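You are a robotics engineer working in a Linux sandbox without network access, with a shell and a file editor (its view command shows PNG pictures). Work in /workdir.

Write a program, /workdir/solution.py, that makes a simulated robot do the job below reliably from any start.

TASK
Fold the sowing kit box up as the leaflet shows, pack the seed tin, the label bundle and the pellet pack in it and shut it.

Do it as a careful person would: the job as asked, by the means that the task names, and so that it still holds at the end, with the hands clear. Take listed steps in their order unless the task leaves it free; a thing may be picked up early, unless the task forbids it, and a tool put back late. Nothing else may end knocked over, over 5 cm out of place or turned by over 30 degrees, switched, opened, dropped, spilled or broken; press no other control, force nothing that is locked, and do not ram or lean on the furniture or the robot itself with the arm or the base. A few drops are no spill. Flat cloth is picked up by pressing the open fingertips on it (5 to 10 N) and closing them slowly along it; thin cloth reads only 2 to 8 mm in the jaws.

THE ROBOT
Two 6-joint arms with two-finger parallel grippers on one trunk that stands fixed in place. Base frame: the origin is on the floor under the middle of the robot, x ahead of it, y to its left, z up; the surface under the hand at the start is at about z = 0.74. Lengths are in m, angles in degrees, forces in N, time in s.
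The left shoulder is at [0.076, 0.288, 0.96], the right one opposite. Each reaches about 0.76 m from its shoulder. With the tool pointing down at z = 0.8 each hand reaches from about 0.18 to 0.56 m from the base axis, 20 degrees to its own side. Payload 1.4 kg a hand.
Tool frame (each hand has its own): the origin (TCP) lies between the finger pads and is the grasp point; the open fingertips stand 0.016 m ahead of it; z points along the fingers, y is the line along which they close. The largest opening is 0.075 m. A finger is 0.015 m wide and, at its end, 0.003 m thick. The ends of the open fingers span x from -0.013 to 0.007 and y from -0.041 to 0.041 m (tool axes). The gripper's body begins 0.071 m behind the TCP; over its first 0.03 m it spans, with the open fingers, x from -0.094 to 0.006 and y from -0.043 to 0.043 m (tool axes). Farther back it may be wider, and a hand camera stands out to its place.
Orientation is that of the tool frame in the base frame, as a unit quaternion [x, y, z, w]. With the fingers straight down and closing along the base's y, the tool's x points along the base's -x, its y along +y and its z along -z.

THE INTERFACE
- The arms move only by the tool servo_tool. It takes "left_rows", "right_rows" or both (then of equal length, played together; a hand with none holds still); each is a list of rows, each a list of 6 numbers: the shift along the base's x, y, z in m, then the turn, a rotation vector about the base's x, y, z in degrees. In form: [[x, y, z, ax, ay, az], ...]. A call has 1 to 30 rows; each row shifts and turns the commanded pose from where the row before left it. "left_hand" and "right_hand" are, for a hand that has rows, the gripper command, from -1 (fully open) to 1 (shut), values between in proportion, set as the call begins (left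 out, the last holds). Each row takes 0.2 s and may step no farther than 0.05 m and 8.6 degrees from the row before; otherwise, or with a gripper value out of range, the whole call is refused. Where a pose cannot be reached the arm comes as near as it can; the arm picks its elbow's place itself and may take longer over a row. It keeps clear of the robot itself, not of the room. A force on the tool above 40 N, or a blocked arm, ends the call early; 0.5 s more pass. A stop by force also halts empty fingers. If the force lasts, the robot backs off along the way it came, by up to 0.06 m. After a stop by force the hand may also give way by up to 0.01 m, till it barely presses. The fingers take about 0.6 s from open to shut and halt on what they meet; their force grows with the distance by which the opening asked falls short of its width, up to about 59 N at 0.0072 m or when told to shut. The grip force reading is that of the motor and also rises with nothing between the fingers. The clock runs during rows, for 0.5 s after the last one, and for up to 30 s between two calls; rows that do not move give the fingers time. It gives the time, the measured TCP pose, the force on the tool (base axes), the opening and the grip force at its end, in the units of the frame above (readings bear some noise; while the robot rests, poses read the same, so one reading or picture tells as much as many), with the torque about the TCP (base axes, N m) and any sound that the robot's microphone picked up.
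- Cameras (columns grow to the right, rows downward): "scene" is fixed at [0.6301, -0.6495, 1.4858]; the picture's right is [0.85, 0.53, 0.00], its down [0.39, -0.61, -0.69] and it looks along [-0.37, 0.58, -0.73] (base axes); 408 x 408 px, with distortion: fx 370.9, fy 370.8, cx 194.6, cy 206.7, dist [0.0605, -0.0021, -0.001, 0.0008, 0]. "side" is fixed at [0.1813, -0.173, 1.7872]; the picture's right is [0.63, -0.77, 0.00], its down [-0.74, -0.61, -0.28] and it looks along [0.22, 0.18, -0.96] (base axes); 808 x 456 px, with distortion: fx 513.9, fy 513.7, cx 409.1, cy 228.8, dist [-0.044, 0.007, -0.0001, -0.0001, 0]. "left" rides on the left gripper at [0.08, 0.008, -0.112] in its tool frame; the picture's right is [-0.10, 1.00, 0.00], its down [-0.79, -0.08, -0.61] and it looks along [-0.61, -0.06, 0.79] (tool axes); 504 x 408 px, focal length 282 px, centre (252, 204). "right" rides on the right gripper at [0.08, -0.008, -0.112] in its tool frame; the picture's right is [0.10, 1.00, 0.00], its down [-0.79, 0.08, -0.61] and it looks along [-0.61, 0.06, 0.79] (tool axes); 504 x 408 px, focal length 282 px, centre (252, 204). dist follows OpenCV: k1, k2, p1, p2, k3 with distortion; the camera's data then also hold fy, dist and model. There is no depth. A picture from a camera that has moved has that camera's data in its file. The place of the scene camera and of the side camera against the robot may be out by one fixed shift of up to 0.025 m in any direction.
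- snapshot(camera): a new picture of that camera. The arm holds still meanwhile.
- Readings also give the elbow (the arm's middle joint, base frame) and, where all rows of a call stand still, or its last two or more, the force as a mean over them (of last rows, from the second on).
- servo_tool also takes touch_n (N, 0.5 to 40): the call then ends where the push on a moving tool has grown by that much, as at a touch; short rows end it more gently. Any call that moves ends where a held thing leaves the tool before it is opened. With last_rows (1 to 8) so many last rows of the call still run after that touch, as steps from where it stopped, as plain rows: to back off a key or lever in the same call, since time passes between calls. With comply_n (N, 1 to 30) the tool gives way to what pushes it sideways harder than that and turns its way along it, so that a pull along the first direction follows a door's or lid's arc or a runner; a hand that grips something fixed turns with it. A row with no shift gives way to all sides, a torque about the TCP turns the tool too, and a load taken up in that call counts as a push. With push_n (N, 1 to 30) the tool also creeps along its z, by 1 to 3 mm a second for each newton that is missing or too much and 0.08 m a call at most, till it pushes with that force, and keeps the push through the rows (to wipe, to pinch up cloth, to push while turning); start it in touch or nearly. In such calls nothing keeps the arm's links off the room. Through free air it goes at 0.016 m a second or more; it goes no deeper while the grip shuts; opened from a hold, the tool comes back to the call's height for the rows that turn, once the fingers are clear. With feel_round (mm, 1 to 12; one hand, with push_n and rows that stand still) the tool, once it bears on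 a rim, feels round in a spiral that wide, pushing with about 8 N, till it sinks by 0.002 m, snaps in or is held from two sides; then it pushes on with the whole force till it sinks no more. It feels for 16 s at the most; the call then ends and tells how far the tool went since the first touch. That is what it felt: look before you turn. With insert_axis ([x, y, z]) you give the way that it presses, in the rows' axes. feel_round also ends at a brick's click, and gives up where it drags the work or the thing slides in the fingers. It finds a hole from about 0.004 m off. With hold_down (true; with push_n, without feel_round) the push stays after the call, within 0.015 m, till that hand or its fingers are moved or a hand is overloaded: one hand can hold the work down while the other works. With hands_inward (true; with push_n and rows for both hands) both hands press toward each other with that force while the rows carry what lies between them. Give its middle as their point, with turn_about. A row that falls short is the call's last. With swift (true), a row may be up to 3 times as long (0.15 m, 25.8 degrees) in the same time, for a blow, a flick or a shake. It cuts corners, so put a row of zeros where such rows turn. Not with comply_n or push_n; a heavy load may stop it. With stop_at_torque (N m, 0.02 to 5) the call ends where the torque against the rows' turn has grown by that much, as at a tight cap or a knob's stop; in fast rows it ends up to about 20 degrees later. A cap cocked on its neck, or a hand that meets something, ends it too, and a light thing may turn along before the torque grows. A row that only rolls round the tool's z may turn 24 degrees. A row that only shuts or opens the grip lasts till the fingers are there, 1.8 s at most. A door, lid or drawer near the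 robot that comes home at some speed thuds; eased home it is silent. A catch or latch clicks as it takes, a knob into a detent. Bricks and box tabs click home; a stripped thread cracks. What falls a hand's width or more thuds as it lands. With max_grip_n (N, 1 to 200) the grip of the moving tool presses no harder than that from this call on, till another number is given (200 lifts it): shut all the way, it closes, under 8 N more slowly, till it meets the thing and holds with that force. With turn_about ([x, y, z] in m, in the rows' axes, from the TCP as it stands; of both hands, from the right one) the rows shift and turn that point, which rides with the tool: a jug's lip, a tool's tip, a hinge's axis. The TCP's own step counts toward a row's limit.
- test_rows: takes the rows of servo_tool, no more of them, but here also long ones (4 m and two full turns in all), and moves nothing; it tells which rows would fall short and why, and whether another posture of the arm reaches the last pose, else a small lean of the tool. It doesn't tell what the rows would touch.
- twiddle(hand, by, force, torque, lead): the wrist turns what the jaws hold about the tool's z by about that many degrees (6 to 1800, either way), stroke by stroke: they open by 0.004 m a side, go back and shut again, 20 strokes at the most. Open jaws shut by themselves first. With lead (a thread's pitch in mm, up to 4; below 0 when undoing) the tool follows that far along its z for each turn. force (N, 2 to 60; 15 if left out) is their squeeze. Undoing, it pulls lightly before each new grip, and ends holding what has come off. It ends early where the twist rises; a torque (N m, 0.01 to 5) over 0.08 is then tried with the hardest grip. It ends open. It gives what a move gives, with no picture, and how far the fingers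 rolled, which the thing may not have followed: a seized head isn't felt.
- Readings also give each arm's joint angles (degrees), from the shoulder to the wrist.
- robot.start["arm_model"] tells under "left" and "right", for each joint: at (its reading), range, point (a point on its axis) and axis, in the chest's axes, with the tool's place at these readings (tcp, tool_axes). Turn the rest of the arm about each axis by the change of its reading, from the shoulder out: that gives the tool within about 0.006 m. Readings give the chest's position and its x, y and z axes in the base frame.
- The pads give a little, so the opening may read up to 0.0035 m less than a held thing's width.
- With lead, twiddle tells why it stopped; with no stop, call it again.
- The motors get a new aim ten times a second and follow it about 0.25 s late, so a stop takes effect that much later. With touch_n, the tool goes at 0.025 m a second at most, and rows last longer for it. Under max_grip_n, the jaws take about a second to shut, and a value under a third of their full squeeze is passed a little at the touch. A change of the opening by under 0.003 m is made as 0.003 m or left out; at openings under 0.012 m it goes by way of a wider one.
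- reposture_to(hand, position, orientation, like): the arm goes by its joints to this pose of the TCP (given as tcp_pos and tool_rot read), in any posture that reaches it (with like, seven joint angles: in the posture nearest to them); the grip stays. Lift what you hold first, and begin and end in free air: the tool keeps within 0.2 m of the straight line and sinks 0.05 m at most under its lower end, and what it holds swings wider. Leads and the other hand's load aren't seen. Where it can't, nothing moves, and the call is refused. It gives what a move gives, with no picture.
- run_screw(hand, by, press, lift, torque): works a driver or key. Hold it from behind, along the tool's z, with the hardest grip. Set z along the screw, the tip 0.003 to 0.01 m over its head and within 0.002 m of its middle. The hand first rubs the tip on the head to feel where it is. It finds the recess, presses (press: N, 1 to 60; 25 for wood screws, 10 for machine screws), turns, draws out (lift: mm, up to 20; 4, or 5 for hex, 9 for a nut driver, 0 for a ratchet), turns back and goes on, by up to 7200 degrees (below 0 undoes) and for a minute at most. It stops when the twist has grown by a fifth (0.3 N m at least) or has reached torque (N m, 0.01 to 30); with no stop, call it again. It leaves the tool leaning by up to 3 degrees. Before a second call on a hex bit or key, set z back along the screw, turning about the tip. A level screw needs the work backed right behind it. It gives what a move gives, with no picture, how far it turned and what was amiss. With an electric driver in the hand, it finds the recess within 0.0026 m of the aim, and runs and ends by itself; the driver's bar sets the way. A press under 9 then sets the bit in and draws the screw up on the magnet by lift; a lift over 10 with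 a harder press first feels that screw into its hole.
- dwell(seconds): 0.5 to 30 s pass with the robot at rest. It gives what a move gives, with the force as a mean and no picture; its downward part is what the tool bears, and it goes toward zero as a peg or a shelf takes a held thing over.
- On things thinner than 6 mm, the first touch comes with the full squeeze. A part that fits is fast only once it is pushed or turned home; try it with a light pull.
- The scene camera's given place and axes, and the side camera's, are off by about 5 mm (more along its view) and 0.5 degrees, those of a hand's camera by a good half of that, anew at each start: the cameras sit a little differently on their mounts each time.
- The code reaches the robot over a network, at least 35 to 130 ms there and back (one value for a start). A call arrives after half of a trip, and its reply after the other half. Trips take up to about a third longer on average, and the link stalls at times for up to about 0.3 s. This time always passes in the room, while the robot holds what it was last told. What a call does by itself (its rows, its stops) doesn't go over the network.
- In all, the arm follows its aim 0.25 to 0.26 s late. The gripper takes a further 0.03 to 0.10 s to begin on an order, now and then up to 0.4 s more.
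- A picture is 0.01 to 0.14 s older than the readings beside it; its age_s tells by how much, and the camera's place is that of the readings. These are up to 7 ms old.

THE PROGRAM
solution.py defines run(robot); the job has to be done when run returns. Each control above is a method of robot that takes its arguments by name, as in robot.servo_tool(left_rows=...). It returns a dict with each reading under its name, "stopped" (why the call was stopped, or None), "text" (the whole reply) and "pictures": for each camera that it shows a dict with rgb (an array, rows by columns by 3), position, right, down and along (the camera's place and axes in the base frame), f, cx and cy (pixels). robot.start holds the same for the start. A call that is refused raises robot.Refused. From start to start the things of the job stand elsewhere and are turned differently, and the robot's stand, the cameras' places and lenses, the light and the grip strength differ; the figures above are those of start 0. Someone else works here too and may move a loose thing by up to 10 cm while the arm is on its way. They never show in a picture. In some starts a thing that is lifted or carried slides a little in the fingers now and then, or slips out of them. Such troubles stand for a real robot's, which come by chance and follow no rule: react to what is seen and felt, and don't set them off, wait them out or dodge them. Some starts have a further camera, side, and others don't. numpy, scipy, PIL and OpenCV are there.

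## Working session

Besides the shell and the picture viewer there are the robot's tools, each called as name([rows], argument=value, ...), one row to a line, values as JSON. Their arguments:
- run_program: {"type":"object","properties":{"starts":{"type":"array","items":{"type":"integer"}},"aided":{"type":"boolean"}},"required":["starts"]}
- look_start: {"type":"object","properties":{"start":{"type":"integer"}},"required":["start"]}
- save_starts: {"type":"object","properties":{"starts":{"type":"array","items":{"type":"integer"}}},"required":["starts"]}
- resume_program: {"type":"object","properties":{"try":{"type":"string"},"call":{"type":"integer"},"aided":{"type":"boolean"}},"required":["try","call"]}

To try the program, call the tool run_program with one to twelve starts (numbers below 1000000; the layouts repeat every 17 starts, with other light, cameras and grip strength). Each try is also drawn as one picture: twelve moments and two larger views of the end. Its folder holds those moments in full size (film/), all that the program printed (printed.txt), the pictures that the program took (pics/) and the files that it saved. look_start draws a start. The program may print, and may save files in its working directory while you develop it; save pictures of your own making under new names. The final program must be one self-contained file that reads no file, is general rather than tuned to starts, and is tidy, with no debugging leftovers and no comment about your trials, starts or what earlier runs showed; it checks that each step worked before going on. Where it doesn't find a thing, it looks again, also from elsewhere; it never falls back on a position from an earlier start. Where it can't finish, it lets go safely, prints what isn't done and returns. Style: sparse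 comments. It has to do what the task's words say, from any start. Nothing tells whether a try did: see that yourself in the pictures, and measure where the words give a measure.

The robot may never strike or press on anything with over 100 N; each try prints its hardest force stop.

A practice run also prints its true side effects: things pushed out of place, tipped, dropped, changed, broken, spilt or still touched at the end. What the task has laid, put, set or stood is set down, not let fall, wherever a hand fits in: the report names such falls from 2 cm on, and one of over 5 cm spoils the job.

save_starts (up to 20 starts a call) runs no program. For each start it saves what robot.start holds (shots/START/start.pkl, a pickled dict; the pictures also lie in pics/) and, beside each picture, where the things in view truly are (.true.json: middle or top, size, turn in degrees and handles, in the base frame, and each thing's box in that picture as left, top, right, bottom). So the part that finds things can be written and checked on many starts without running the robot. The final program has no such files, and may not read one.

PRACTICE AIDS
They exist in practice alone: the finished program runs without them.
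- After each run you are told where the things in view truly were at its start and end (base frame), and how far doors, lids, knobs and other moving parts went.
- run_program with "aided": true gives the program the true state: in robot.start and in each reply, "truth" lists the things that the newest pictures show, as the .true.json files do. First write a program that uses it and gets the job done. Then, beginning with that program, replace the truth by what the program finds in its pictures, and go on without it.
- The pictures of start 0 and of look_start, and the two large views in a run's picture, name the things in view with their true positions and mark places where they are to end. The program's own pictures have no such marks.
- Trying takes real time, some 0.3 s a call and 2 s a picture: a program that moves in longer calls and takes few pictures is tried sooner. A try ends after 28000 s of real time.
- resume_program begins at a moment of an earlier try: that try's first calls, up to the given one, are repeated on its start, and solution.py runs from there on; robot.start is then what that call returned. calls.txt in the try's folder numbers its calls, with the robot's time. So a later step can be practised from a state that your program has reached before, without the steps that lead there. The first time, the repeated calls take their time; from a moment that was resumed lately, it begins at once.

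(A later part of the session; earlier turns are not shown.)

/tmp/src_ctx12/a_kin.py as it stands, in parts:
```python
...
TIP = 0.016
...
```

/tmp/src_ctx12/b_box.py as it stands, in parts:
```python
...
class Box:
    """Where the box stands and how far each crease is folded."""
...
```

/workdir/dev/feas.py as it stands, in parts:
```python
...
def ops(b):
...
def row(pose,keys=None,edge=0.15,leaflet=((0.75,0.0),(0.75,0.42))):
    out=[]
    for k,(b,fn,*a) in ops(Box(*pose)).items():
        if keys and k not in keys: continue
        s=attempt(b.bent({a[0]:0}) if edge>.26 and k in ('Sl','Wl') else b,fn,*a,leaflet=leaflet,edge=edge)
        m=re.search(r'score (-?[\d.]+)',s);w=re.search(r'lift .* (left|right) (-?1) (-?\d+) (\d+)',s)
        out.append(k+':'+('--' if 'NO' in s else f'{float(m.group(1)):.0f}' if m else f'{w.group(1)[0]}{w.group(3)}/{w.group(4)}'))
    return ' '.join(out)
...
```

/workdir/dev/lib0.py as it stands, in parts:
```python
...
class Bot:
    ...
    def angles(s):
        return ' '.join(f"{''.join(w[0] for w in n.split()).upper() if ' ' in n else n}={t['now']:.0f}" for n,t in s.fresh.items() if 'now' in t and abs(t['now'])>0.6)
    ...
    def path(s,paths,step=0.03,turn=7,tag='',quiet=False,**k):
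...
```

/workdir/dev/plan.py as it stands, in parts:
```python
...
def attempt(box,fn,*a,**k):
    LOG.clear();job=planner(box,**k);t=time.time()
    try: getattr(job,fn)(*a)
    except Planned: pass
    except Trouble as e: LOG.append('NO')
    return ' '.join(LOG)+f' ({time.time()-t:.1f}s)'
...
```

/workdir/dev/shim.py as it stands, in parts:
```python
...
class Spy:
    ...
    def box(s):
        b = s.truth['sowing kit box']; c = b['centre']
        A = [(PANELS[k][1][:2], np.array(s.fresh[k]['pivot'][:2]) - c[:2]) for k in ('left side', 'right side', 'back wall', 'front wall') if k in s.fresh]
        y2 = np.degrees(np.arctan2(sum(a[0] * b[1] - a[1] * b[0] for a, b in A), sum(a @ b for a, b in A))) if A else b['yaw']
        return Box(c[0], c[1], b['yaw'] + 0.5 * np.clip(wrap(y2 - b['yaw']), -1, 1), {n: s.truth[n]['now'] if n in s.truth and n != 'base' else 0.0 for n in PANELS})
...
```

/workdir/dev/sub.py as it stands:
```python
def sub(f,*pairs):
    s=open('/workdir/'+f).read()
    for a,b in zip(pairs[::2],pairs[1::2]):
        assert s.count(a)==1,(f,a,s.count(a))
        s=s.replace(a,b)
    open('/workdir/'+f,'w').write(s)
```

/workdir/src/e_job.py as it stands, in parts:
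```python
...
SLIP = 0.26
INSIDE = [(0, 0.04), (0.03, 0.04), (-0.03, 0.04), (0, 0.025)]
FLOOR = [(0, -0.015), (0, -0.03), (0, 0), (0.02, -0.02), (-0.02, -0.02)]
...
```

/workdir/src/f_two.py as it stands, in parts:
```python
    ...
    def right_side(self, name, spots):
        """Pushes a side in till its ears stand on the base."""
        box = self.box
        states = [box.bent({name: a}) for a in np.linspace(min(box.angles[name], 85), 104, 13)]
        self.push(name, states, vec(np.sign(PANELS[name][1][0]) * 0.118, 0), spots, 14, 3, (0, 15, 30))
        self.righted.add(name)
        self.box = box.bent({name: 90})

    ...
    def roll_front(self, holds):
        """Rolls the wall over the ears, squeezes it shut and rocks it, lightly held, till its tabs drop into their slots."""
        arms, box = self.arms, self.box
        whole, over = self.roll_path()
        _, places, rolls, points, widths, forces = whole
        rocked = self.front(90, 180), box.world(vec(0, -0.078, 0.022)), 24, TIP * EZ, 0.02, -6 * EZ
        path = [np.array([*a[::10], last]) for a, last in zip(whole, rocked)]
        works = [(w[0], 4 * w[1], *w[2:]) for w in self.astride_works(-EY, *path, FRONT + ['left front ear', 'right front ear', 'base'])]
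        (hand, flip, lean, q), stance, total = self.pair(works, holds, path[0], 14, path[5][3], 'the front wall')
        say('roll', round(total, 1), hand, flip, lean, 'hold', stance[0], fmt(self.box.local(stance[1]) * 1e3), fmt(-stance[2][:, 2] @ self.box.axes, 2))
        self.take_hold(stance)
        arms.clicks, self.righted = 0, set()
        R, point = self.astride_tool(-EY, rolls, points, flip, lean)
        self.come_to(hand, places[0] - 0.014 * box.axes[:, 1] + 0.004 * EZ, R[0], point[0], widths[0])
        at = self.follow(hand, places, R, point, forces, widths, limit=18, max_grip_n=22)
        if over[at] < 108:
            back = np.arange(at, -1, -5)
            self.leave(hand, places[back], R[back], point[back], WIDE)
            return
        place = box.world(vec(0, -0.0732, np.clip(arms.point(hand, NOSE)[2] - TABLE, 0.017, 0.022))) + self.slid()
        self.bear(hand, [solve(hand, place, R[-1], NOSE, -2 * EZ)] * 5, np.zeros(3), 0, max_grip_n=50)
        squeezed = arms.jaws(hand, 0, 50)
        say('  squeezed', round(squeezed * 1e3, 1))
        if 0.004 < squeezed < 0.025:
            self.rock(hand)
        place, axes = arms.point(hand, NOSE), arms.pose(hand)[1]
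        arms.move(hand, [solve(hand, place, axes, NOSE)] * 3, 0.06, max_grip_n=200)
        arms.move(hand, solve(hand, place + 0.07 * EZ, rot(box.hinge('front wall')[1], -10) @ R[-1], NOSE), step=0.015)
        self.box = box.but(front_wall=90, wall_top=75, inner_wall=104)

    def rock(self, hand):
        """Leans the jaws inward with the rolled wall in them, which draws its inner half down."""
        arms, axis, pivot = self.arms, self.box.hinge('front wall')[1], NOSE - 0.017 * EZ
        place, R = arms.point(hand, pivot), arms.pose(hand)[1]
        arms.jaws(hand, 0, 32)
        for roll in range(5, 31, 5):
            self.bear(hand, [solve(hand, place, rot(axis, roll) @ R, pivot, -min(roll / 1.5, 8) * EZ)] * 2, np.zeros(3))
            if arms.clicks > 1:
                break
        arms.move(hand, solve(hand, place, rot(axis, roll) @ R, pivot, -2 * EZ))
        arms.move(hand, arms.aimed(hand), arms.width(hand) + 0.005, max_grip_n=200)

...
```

```bash
cd /workdir && cat dev/feas.py dev/plan.py; grep err runs/076_start4/out.txt | head -5 | cut -c1-150
```

```text
import sys;sys.path.insert(0,'dev')
from plan import *
import re
def S(s):
    m=re.search(r'score (-?[\d.]+)',s); return ' NO' if 'NO' in s else (f'{float(m.group(1)):3.0f}' if m else s.split('lift')[-1].split()[-5][:1]+''.join(s.split()[-6:-4]))
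def ops(b):
    sides=b.but(left_side=88,right_side=88,inner_wall=16,left_front_ear=-22,left_back_ear=-22,right_front_ear=-22,right_back_ear=-22)
    ears=sides.but(left_front_ear=80,right_front_ear=80,left_back_ear=80,right_back_ear=80)
    tray=b.but(**TRAY);inner=[(0,0.04),(0.03,0.04),(-0.03,0.04),(0,0.1)];H=[(0,-0.015),(0,-0.03),(0,0),(0.02,-0.02),(-0.02,-0.02)]
    o={}
    for n,s in (('left',-1),('right',1)):
        o['l'+n[0]]=b,'lift_edge',n+' side',[0,0.03,-0.03]
        o['S'+n[0]]=b.bent({n+' side':18,'right side':88} if s<0 else {n+' side':18,'left side':88}),'fold_over',n+' side',168,[0,0.03,-0.03],[(s*x,y) for y in (0.03,-0.03,0.06,-0.06,0.1,-0.1) for x in (-0.01,-0.04)]
    o['li']=sides.but(inner_wall=0),'lift_edge','inner wall',[0,0.02,-0.02]
    for n in ('left','right'):
        o['F'+n[0]]=sides,'fold_ear',n+' front ear',155,[(0,0.06),(0,0.1),(0,0.15),(0,0.2)]
        o['B'+n[0]]=sides,'fold_ear',n+' back ear',155,[(0,-0.1),(0,-0.15)]
        o['r'+n[0]]=ears.bent({n+' side':78}),'right_side',n+' side',inner+[(0,0.15),(0,-0.1)]
    o['up']=ears,'raise_front',inner
    o['ro']=ears.but(front_wall=45,wall_top=5,inner_wall=22),'roll_front',inner
    for n,s in (('left',-1),('right',1)):
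        o['w'+n[0]]=tray,'lift_edge',n+' lid wing',[-s*0.013,s*0.012]
        o['W'+n[0]]=tray.bent({n+' lid wing':18}),'fold_over',n+' lid wing',176,[-s*0.013,s*0.012],[(s*x,y) for y in (0.135,0.16,0.11) for x in (-0.06,-0.035,0)]
    o['lf']=tray,'lift_edge','lid flap',[0,0.02,-0.02]
    wings=tray.but(left_lid_wing=100,right_lid_wing=100)
    o['FL']=wings.but(lid_flap=18),'fold_over','lid flap',120,[0,0.03,-0.03],[(0,0.14),(0,0.16),(0,0.11)]
    o['li2']=wings.but(lid_flap=60),'lift_lid',H
    o['rb']=wings.but(lid_flap=60,back_wall=7,lid=14),'raise_back',H
    return o
def row(pose,keys=None,edge=0.15,leaflet=((0.75,0.0),(0.75,0.42))):
    out=[]
    for k,(b,fn,*a) in ops(Box(*pose)).items():
        if keys and k not in keys: continue
        s=attempt(b.bent({a[0]:0}) if edge>.26 and k in ('Sl','Wl') else b,fn,*a,leaflet=leaflet,edge=edge)
        m=re.search(r'score (-?[\d.]+)',s);w=re.search(r'lift .* (left|right) (-?1) (-?\d+) (\d+)',s)
        out.append(k+':'+('--' if 'NO' in s else f'{float(m.group(1)):.0f}' if m else f'{w.group(1)[0]}{w.group(3)}/{w.group(4)}'))
    return ' '.join(out)
if __name__=='__main__':
    import cProfile,pstats
    p=cProfile.Profile();p.enable();print(row((0.4,0.09,10)));p.disable();pstats.Stats(p).sort_stats('tottime').print_stats(8)
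"""Offline planning helpers: exec the sources with a fake robot."""
import glob,pickle,sys,time
import numpy as np
G={'__name__':'sol','MOCK':True,'STATE_BYTES':None}
src=''.join(open(f).read() for f in sorted(glob.glob('/workdir/src/*.py')))+open('/workdir/dev/shim.py').read()
exec(compile(src,'src','exec'),G);globals().update({k:v for k,v in G.items() if not k.startswith('__')})
LOG=[]
G['say']=lambda *a:LOG.append(' '.join(map(str,a)))
class Planned(Exception): pass
def planner(box,leaflet=((0.616,-0.056),(0.530,0.362)),edge=0.15):
    class R: start=pickle.load(open('/workdir/shots/0/start.pkl','rb'))
    job=Job(R());job.box=box;job.leaflet=Leaflet(vec(*leaflet[0],TABLE),vec(*leaflet[1],TABLE))
    job.table=np.array([[-1,0,edge],[1,0,-1.],[0,1,-1],[0,-1,-1]])
    def stop(*a,**k): raise Planned
    job.take_hold=job.let_go=job.park=stop
    pair=job.pair
    def spy(*a,**k):
        r=pair(*a,**k);LOG.append(f'score {r[2]:.1f}');return r
    job.pair=spy
    return job
def attempt(box,fn,*a,**k):
    LOG.clear();job=planner(box,**k);t=time.time()
    try: getattr(job,fn)(*a)
    except Planned: pass
    except Trouble as e: LOG.append('NO')
    return ' '.join(LOG)+f' ({time.time()-t:.1f}s)'
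TRAY=dict(left_side=89,right_side=89,left_front_ear=90,right_front_ear=90,left_back_ear=85,right_back_ear=85,front_wall=90,wall_top=88,inner_wall=92)
def why(box,fn,*a):
    job=planner(box)
    def pair(works,spots,states,press,push,what):
        for w in sorted(works,key=lambda w:w[1]-worth(w[0]))[:8]: print('  work room %.1f cost %.1f'%w[:2],[x for x in w[6] if np.ndim(x)==0])
        for h in HANDS:
            f=job.stances(h,spots,states,press);print('  stances',h,len(f),[(round(x[0],1),fmt(box.local(x[2][1])*1e3,0),fmt(-x[2][2][:,2]@box.axes,2)) for x in f[:3]])
            ws=sorted([w for w in works if w[2]!=h],key=lambda w:w[1]-worth(w[0]))[:4]
            for w in ws:
                if f:
                    g=sphere_gap(arm_spheres(w[2],w[3],w[5])[:,None],arm_spheres(h,vec(*[x[1] for x in f]),0)[None]);i=np.argmax(g.min(0));print('     gaps',fmt(g[:,i]*1e3,0))
        raise Planned
    job.pair=pair
    try: getattr(job,fn)(*a)
    except Planned: pass
      err 0 2 [-1 1 5] slid [-1 -1 0] ff [0.5 -0.0 0.1] felt [-2.6 1.2 2.5]
      err 0 2 [-0 1 5] slid [0 -0 0] ff [0.5 -0.0 0.1] felt [-2.9 1.2 3.0]
LOOK #603 t1126 cpu0.4 box 445 -44 3.9 err 1.4 -0.1 0.2 FW=45 IW=21 LS=91(-5) LFE=88 LBE=71 RS=85 RFE=82 RBE=78 t pack[2 -8]-1
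      err 0 0 [3 3 11] slid [0 0 0] ff [-0.4 -0.0 0.0] felt [-2.1 -3.0 3.2]
      err 0 5 [4 4 12] slid [1 2 0] ff [-0.4 -0.0 0.0] felt [-2.0 -3.2 3.3]
```

```bash
cd /workdir && python - <<'E'
import sys; sys.path.insert(0,'dev')
from sub import sub
sub('src/f_two.py',"min(box.angles[name], 85), 104, 13)]","min(box.angles[name], 85), 107, 13)]","spots, 14, 3, (0, 15, 30))","spots, 14, 8, (0, 15, 30))")
sub('dev/feas.py',"inner=[(0,0.04),(0.03,0.04),(-0.03,0.04),(0,0.1)]","inner=INSIDE","inner+[(0,0.15),(0,-0.1)]","inner+[(0,0.1),(0,0.15)]")
E
cat > /tmp/f1.py <<'E'
import sys;sys.path.insert(0,'dev')
from feas import *
for pose in [(0.372,-0.04,0),(0.385,-0.04,0),(0.418,-0.04,0),(0.445,-0.044,4),(0.43,-0.04,-3),(0.385,0.06,180),(0.42,0.06,180)]:
    print(pose,row(pose,['ro','rl','rr','up']),flush=True)
    b=ops(Box(*pose))['ro'];print('    ',attempt(*b))
E
OMP_NUM_THREADS=1 python /tmp/f1.py
```

```text
(0.372, -0.04, 0) rl:16 rr:17 up:12 ro:2
     score 2.3 roll 2.3 right -1 0 hold left [0.0 40.0 3.0] [-0.47 0.47 0.74] (0.1s)
(0.385, -0.04, 0) rl:16 rr:16 up:12 ro:2
     score 2.0 roll 2.0 right -1 0 hold left [0.0 40.0 3.0] [-0.47 0.47 0.74] (0.1s)
(0.418, -0.04, 0) rl:17 rr:14 up:12 ro:2
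     score 1.5 roll 1.5 right -1 0 hold left [0.0 40.0 3.0] [-0.47 0.47 0.74] (0.1s)
(0.445, -0.044, 4) rl:17 rr:11 up:13 ro:1
     score 0.9 roll 0.9 right -1 0 hold left [-0.0 40.0 3.0] [-0.44 0.50 0.74] (0.1s)
(0.43, -0.04, -3) rl:17 rr:14 up:12 ro:1
     score 0.8 roll 0.8 right -1 0 hold left [-0.0 40.0 3.0] [-0.50 0.45 0.74] (0.1s)
(0.385, 0.06, 180) rl:17 rr:17 up:12 ro:3
     score 2.6 roll 2.6 left 1 0 hold right [-0.0 40.0 3.0] [0.47 0.47 0.74] (0.1s)
(0.42, 0.06, 180) rl:16 rr:17 up:12 ro:2
     score 1.9 roll 1.9 left 1 0 hold right [-0.0 40.0 3.0] [0.47 0.47 0.74] (0.1s)
```

```bash
cd /workdir && python - <<'E'
import sys; sys.path.insert(0,'dev')
from sub import sub
sub('src/f_two.py',"0.022)), 24, TIP","0.022)), 20, TIP","for roll in range(5, 31, 5):","for roll in (5, 10, 15, 20, 24, 28):")
sub('src/e_job.py',"(-0.03, 0.04), (0, 0.025)]","(-0.03, 0.04), (0, 0.025), (0, 0.055)]")
E
OMP_NUM_THREADS=1 python /tmp/f1.py; cat src/h_items.py; cat dev/rec.py
```

```text
(0.372, -0.04, 0) rl:16 rr:17 up:12 ro:7
     score 7.4 roll 7.4 right -1 0 hold left [0.0 40.0 3.0] [-0.47 0.47 0.74] (0.1s)
(0.385, -0.04, 0) rl:16 rr:16 up:12 ro:7
     score 7.3 roll 7.3 right -1 0 hold left [0.0 40.0 3.0] [-0.47 0.47 0.74] (0.1s)
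(0.418, -0.04, 0) rl:17 rr:14 up:12 ro:7
     score 7.1 roll 7.1 right -1 0 hold left [0.0 40.0 3.0] [-0.47 0.47 0.74] (0.1s)
(0.445, -0.044, 4) rl:17 rr:11 up:13 ro:7
     score 6.8 roll 6.8 right -1 0 hold left [-0.0 40.0 3.0] [-0.44 0.50 0.74] (0.1s)
(0.43, -0.04, -3) rl:17 rr:14 up:12 ro:6
     score 6.1 roll 6.1 right -1 0 hold left [-0.0 40.0 3.0] [-0.50 0.45 0.74] (0.1s)
(0.385, 0.06, 180) rl:16 rr:17 up:12 ro:7
     score 7.2 roll 7.2 left 1 0 hold right [-0.0 40.0 3.0] [0.47 0.47 0.74] (0.1s)
(0.42, 0.06, 180) rl:15 rr:17 up:12 ro:7
     score 7.0 roll 7.0 left 1 0 hold right [-0.0 40.0 3.0] [0.47 0.47 0.74] (0.1s)

    def grasps(self, item):
        """Ways to take a thing across its width: the tool's axes in its frame and the tool's point at its middle."""
        turn, lean, flip = grid(range(0, 180, 20) if item.round else [0], (0, 15, -15, 30, -30, 40, -40, 48, -48), (1, -1))
        R = vec(*[rot(EZ, t) @ astride(EY, 0, a, f) for t, a, f in zip(turn, lean, flip)])
        depth = (0.008 - 0.0055 * np.abs(sind(lean))) / cosd(lean)
        return R, np.c_[0 * lean - 0.001, 0 * lean, TIP - depth], np.abs(lean)

    def plan_carry(self, item, goals):
        """The best hand, grasp and goal. Goals are (cost, place, yaw)."""
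        costs, places, yaws = map(np.array, zip(*goals))
        R, points, leans = self.grasps(item)
        slabs, best, result = raised([self.box]), -np.inf, None

        def merits(hand, q, margin, width):
            return worth(np.minimum(margin - 3, self.rooms(hand, q, width, slabs)))

        for hand in HANDS:
            axes = rot(EZ, item.yaw) @ R
            start = merits(hand, *ik(hand, item.place + GRASP - apply(axes, points), axes), min(item.size[1] + 0.03, WIDE)) - 0.2 * leans
            for i in np.argsort(-start)[:24]:
                if start[i] + 20 - costs.min() <= best:
                    break
                turns = wrap(yaws - item.yaw)
                axes = rot(EZ, yaws) @ R[i]
                q, margin = ik(hand, places + GRASP - axes @ points[i], axes)
                k = np.argsort(np.where(margin > 6, costs + 0.02 * np.abs(turns), np.inf))[:80]
                total = start[i] + merits(hand, q[k], margin[k], item.size[1] + 0.012) - costs[k] - 0.02 * np.abs(turns[k])
                if total.max() > best:
                    best, n = total.max(), k[np.argmax(total)]
                    result = hand, R[i], points[i], Item(item.name, places[n], yaws[n])
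        return result

    def carry_path(self, hand, item, goal, R, point):
        """The lowest way from where a thing lies to above its goal."""
        heights, slabs = vec(0.012, 0.036, 0.064, 0.09, 0.13, 0.19), raised([self.box])
        things = slabs + [other.slab() for name, other in self.items.items() if name != item.name]
        across = unit(np.cross(goal.place - item.place, EZ) + 1e-6)
        vias = [(item.place + goal.place) / 2 + d * across for d in (0, -0.07, 0.07, -0.14, 0.14)]
        vias += [self.box.world(vec(x, y, 0)) for x, y in ((-0.14, 0), (0.14, 0), (0, -0.14), (-0.15, 0.08), (0.15, 0.08))]
        best, result, turn = np.inf, None, wrap(goal.yaw - item.yaw)
        for via, turn in itertools.product(vias, (turn, turn - 360 * np.sign(turn))[:1 + (abs(turn) > 90)]):
            knots = [item.place, via, goal.place]
            way = np.vstack([np.linspace(a, b, int(np.linalg.norm(b - a) / 0.012) + 8) for a, b in zip(knots, knots[1:])])
            frames = rot(EZ, item.yaw + turn * np.minimum(np.linspace(0, 1.3, len(way)), 1))[:, None]
            places = way[:, None] * (1, 1, 0) + (TABLE + heights[:, None]) * EZ
            q, margin = ik(hand, places + GRASP - frames @ R @ point, frames @ R)
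            load = places[..., None, :] + item.outline() @ np.swapaxes(frames, -1, -2)
            free = (margin > 2) & (self.rooms(hand, q, item.size[1], slabs) > 0) & (slab_gap(load, things) > 0.011)
            free &= self.leaflet.gap(np.concatenate([load, 0 * load[..., :1]], -1)) > 0.01
            level = np.maximum.accumulate(np.r_[free.argmax(1)[1:], free[-1].argmax()])
            cost = (heights[level] + 0.02).sum() * np.linalg.norm(np.diff(way, axis=0), axis=1).mean()
            if free[np.arange(len(way)), level].all() and cost < best:
                best, result = cost, q[np.arange(len(way)), level]
        if result is None:
            raise OutOfReach(f'no way to carry the {item.name}')
        return result

    def carry(self, name, goals):
        arms, item = self.arms, self.items[name]
        self.taken = name
        plan = self.plan_carry(item, goals)
        if plan is None:
            return self.pull(item)
        hand, R, point, goal = plan
        say('carry', name, hand, fmt(-(rot(EZ, item.yaw) @ R)[:, 2], 2), 'to', fmt(goal.place * 1e3, 0), round(goal.yaw))
        self.carry_path(hand, item, goal, R, point)
        self.park(OTHER[hand])
        axes, width = rot(EZ, item.yaw) @ R, item.size[1]
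        self.travel(hand, moved(hand, solve(hand, item.place + GRASP, axes, point), 0.08 * EZ), min(width + 0.035, WIDE))
        item = self.look_again(hand, item)
        axes, path = rot(EZ, item.yaw) @ R, self.carry_path(hand, item, goal, R, point)
        lead = arms.settle(hand, item.place + GRASP + 0.025 * EZ, axes, point, 0.002)
        arms.move(hand, solve(hand, item.place + GRASP + lead, axes, point), step=0.01)
        lead = arms.settle(hand, item.place + GRASP, axes, point, 0.002, lead)
        held = arms.jaws(hand, 0, GRIP)
        say('  held', round(held * 1e3, 1))
        if abs(held - width) > 0.007:
            raise Trouble(f'the {name} is not in the jaws')
        axes = rot(EZ, goal.yaw) @ R
        arms.move(hand, path, step=0.025, carry=True)
        above = np.r_[goal.place[:2], fk(hand, path[-1])[0][2] + (axes @ point)[2]]
        lead = arms.settle(hand, above, axes, point, 0.002, carry=True)
        arms.move(hand, solve(hand, goal.place + GRASP + lead + 0.008 * EZ, axes, point), step=0.012, carry=True)
        lead = arms.settle(hand, goal.place + GRASP + 0.005 * EZ, axes, point, 0.002, lead, carry=True)
        arms.move(hand, solve(hand, goal.place + GRASP + lead, axes, point, -2 * EZ), step=0.005)
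        self.items[name] = goal
        arms.jaws(hand, held + 0.012)
        here = solve(hand, arms.point(hand, point), axes, point)
        arms.move(hand, [moved(hand, here, h * EZ) for h in (0.02, 0.05, 0.08)], step=0.02)

    def look_again(self, hand, item):
        """Makes sure, from just above it, that a thing still lies where it was seen."""
        self.arms.move(hand, [self.arms.aimed(hand)])
        self.note_items([self.eyes.take(hand)], [item.name])
        seen = self.items.get(item.name)
        if seen is None:
            raise Trouble(f'the {item.name} is gone')
        seen.yaw = item.yaw + (0 if item.round else wrap(seen.yaw - item.yaw, 180))
        if np.linalg.norm(seen.place - item.place) > 0.025 or abs(seen.yaw - item.yaw) > 15:
            raise Trouble(f'the {item.name} has moved')
        return seen

    def pull(self, item):
        """Draws a thing that cannot be grasped where it lies toward a hand, under a fingertip."""
        arms, options = self.arms, []
        swing, tilt, spin = grid((-20, 0, 20), (0, 20, 35, 45, 52, 58, 63), range(0, 360, 30))
        for hand, along, bearing in itertools.product(HANDS, (0, -0.25, 0.25), (0, -30, 30, -60, 60)):
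            place = Item(item.name, item.place, item.yaw).place + item.size[2] * EZ + along * item.size[0] * rot(EZ, item.yaw)[:, 0]
            toward = np.degrees(np.arctan2(*(shoulder(hand) - place)[1::-1]))
            way = np.linspace(0, 0.1, 4)[:, None] * rot(EZ, toward + bearing)[:, 0]
            others = [other.slab() for other in self.items.values() if other.name != item.name] + self.box.slabs()
            if slab_gap((item.points() + way[1:, None]).reshape(-1, 3), others) > 0.005:
                R = leaning(toward + swing, tilt, spin)
                q, margin = ik(hand, (place + way)[:, None] - R @ NOSE, R)
                keywords = dict(width=0, slabs=raised([self.box]), other=arm_spheres(OTHER[hand], PARK[OTHER[hand]], WIDE))
                options += [(0.1 * (tilt[i] + abs(bearing)) + 20 * abs(along), hand, q[:, i], margin[:, i].min(), keywords,
                             (hand, R[i], place, way[-1])) for i in range(len(R))]
        hand, R, place, way = self.choose(options, 'the ' + item.name)
        say('pull', item.name, hand, fmt(-R[:, 2], 2), fmt(place * 1e3, 0), fmt(way * 1e3, 0))
        point = vec(low_corner(R), 0, TIP)
        self.park(OTHER[hand])
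        self.travel(hand, moved(hand, solve(hand, place, R, point), 0.05 * EZ), 0)
        lead = arms.settle(hand, place + 0.008 * EZ, R, point, 0.003)
        arms.move(hand, [solve(hand, place + lead + t * way, R, point, -3 * EZ) for t in np.linspace(0, 1, 6)], step=0.01)
        arms.move(hand, [solve(hand, place + way + h * EZ, R, point) for h in (0.01, 0.06)], step=0.02)
        self.items[item.name] = Item(item.name, item.place + way, item.yaw)

    def workspace(self):
        """Points that the blank covers on its way home, with those that the fingers need round it there."""
        box, home = self.box, self.home
        way = vec(home.x - box.x, home.y - box.y, wrap(home.yaw - box.yaw))
        card = np.vstack([MARKS[name][0][::3] for name in PANELS] + [MARKS[name][2] for name in PANELS])
        around = grid(np.arange(-0.14, 0.15, 0.02), np.arange(-0.19, 0.34, 0.02), [0]).T
        return np.vstack([Box(*(vec(box.x, box.y, box.yaw) + t * way)).world(card) for t in np.linspace(0, 1, 8)] + [home.world(around)])

    def on_table(self, points):
        """How far inside the table's edge each point lies."""
        return -(points[..., :2] @ self.table[:, :2].T + self.table[:, 2]).max(-1)

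    def in_the_way(self, item):
        return cdist(item.points()[:, :2], self.workspace()[:, :2]).min() < 0.012

    def put_aside(self, name):
        item, workspace, goals = self.items[name], self.workspace()[:, :2], []
        others = np.vstack([other.points()[:, :2] for other in self.items.values() if other.name != name] + [[[0, 0]]])
        for x, y, yaw in grid(np.arange(0.24, 0.62, 0.02), np.arange(-0.5, 0.51, 0.02), (0, 90)[:2 - item.round]).T:
            there = Item(name, (x, y, TABLE), yaw)
            points = there.points()[:16]
            if self.on_table(points).min() > 0.015 and cdist(points[:, :2], others).min() > 0.04:
                room = cdist(points[:, :2], workspace).min()
                reach = min(np.linalg.norm((there.place - shoulder(h))[:2]) for h in HANDS)
                if room > 0.022:
                    cost = 15 * np.linalg.norm(there.place - item.place) + 150 * (max(0.04 - room, 0) + max(reach - 0.46, 0))
                    cost += 25 * np.linalg.norm(there.place - self.home.world(vec(0, 0, 0)))
                    goals += [(cost, there.place, yaw + a) for a in (range(0, 360, 45) if item.round else (0, 180))]
        if not goals:
            raise OutOfReach(f'no place to put the {name} aside')
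        self.carry(name, goals)

    def packed(self, name):
        return name in self.items and (np.abs(self.box.local(self.items[name].place)[:2]) < 0.072).all()

    def pack(self, name):
        item, (x, y, yaw), goals = self.items[name], PLACES[name], []
        inside = [other.slab() for other in self.items.values() if other.name != name]
        for dx, dy, turn in grid((0, -0.03, 0.03, -0.06, 0.06), (0, -0.03, 0.03, -0.06), range(0, 360, 30 if item.round else 90)).T:
            there = Item(name, self.box.world(vec(x + dx, y + dy, CARD)), self.box.yaw + yaw + turn)
            if (np.abs(self.box.local(there.points())[:, :2]) < (0.07, 0.064)).all() and slab_gap(there.points(), inside) > 0.002:
                goals.append((500 * np.hypot(dx, dy) + 30 * (not item.round and turn % 180 > 0), there.place, there.yaw))
        if not goals:
            raise OutOfReach(f'no place in the box for the {name}')
        self.carry(name, goals)
import sys;sys.path.insert(0,'/workdir/dev')
from plan import *
import cv2,json
def records(run):
    f=open(glob.glob(f'/workdir/runs/{run}*/rec.pkl')[0],'rb');out=[]
    try:
        while True: out.append(pickle.load(f))
    except EOFError: return out
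def job_of(d,run=None):
    class R: start=pickle.load(open('/workdir/shots/0/start.pkl','rb'))
    j=Job(R());restore(j,d);return j
def views_of(r,j):
    V=[]
    for h,p,w in r['shots']:
        p=dict(p);p['rgb']=cv2.imdecode(np.frombuffer(p['rgb'],'u1'),1)
        v=View(h,p,j.eyes.mounts[h],w,j.eyes.tints.get(h));j.eyes.tints[h]=v.tint;j.eyes.place(v);V.append(v)
    return V
def true_box(r):
    s=Spy.__new__(Spy);s.truth=r['truth'];s.fresh={k:r['truth'][k] for k in r['seen']};return s.box()
def draw(v,box=None,items=(),k=1):
    im=cv2.resize(np.clip(v.rgb,0,255).astype('u1'),None,fx=k,fy=k,interpolation=cv2.INTER_CUBIC)
    if box:
        p,uv,n,o,outer=v.edges(box,PANELS)
        for a,b in zip(uv,outer): cv2.circle(im,tuple((a*k*16-8).astype(int)),12,(255,0,0) if b else (0,255,0),-1,cv2.LINE_AA,4)
    for i in items:
        for sh in (1,0.22)[:1+('bundle' in i.name)]: cv2.polylines(im,[cv2.convexHull((v.project(i.points(sh))*k*16-8).astype('i4'))],True,(255,0,255),1,cv2.LINE_AA,4)
    return im
def save(ims,cols=3,name='m'):
    ims=list(ims);ims+=[0*ims[0]]*(-len(ims)%cols)
    cv2.imwrite(f'/workdir/pics/{name}.png',np.vstack([np.hstack(ims[i:i+cols]) for i in range(0,len(ims),cols)])[...,::-1])
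```

```bash
cd /workdir && ./mk 'OPT.update(limit=3)' 0 | tail -3
```

```text
dry ok, calls 511
```

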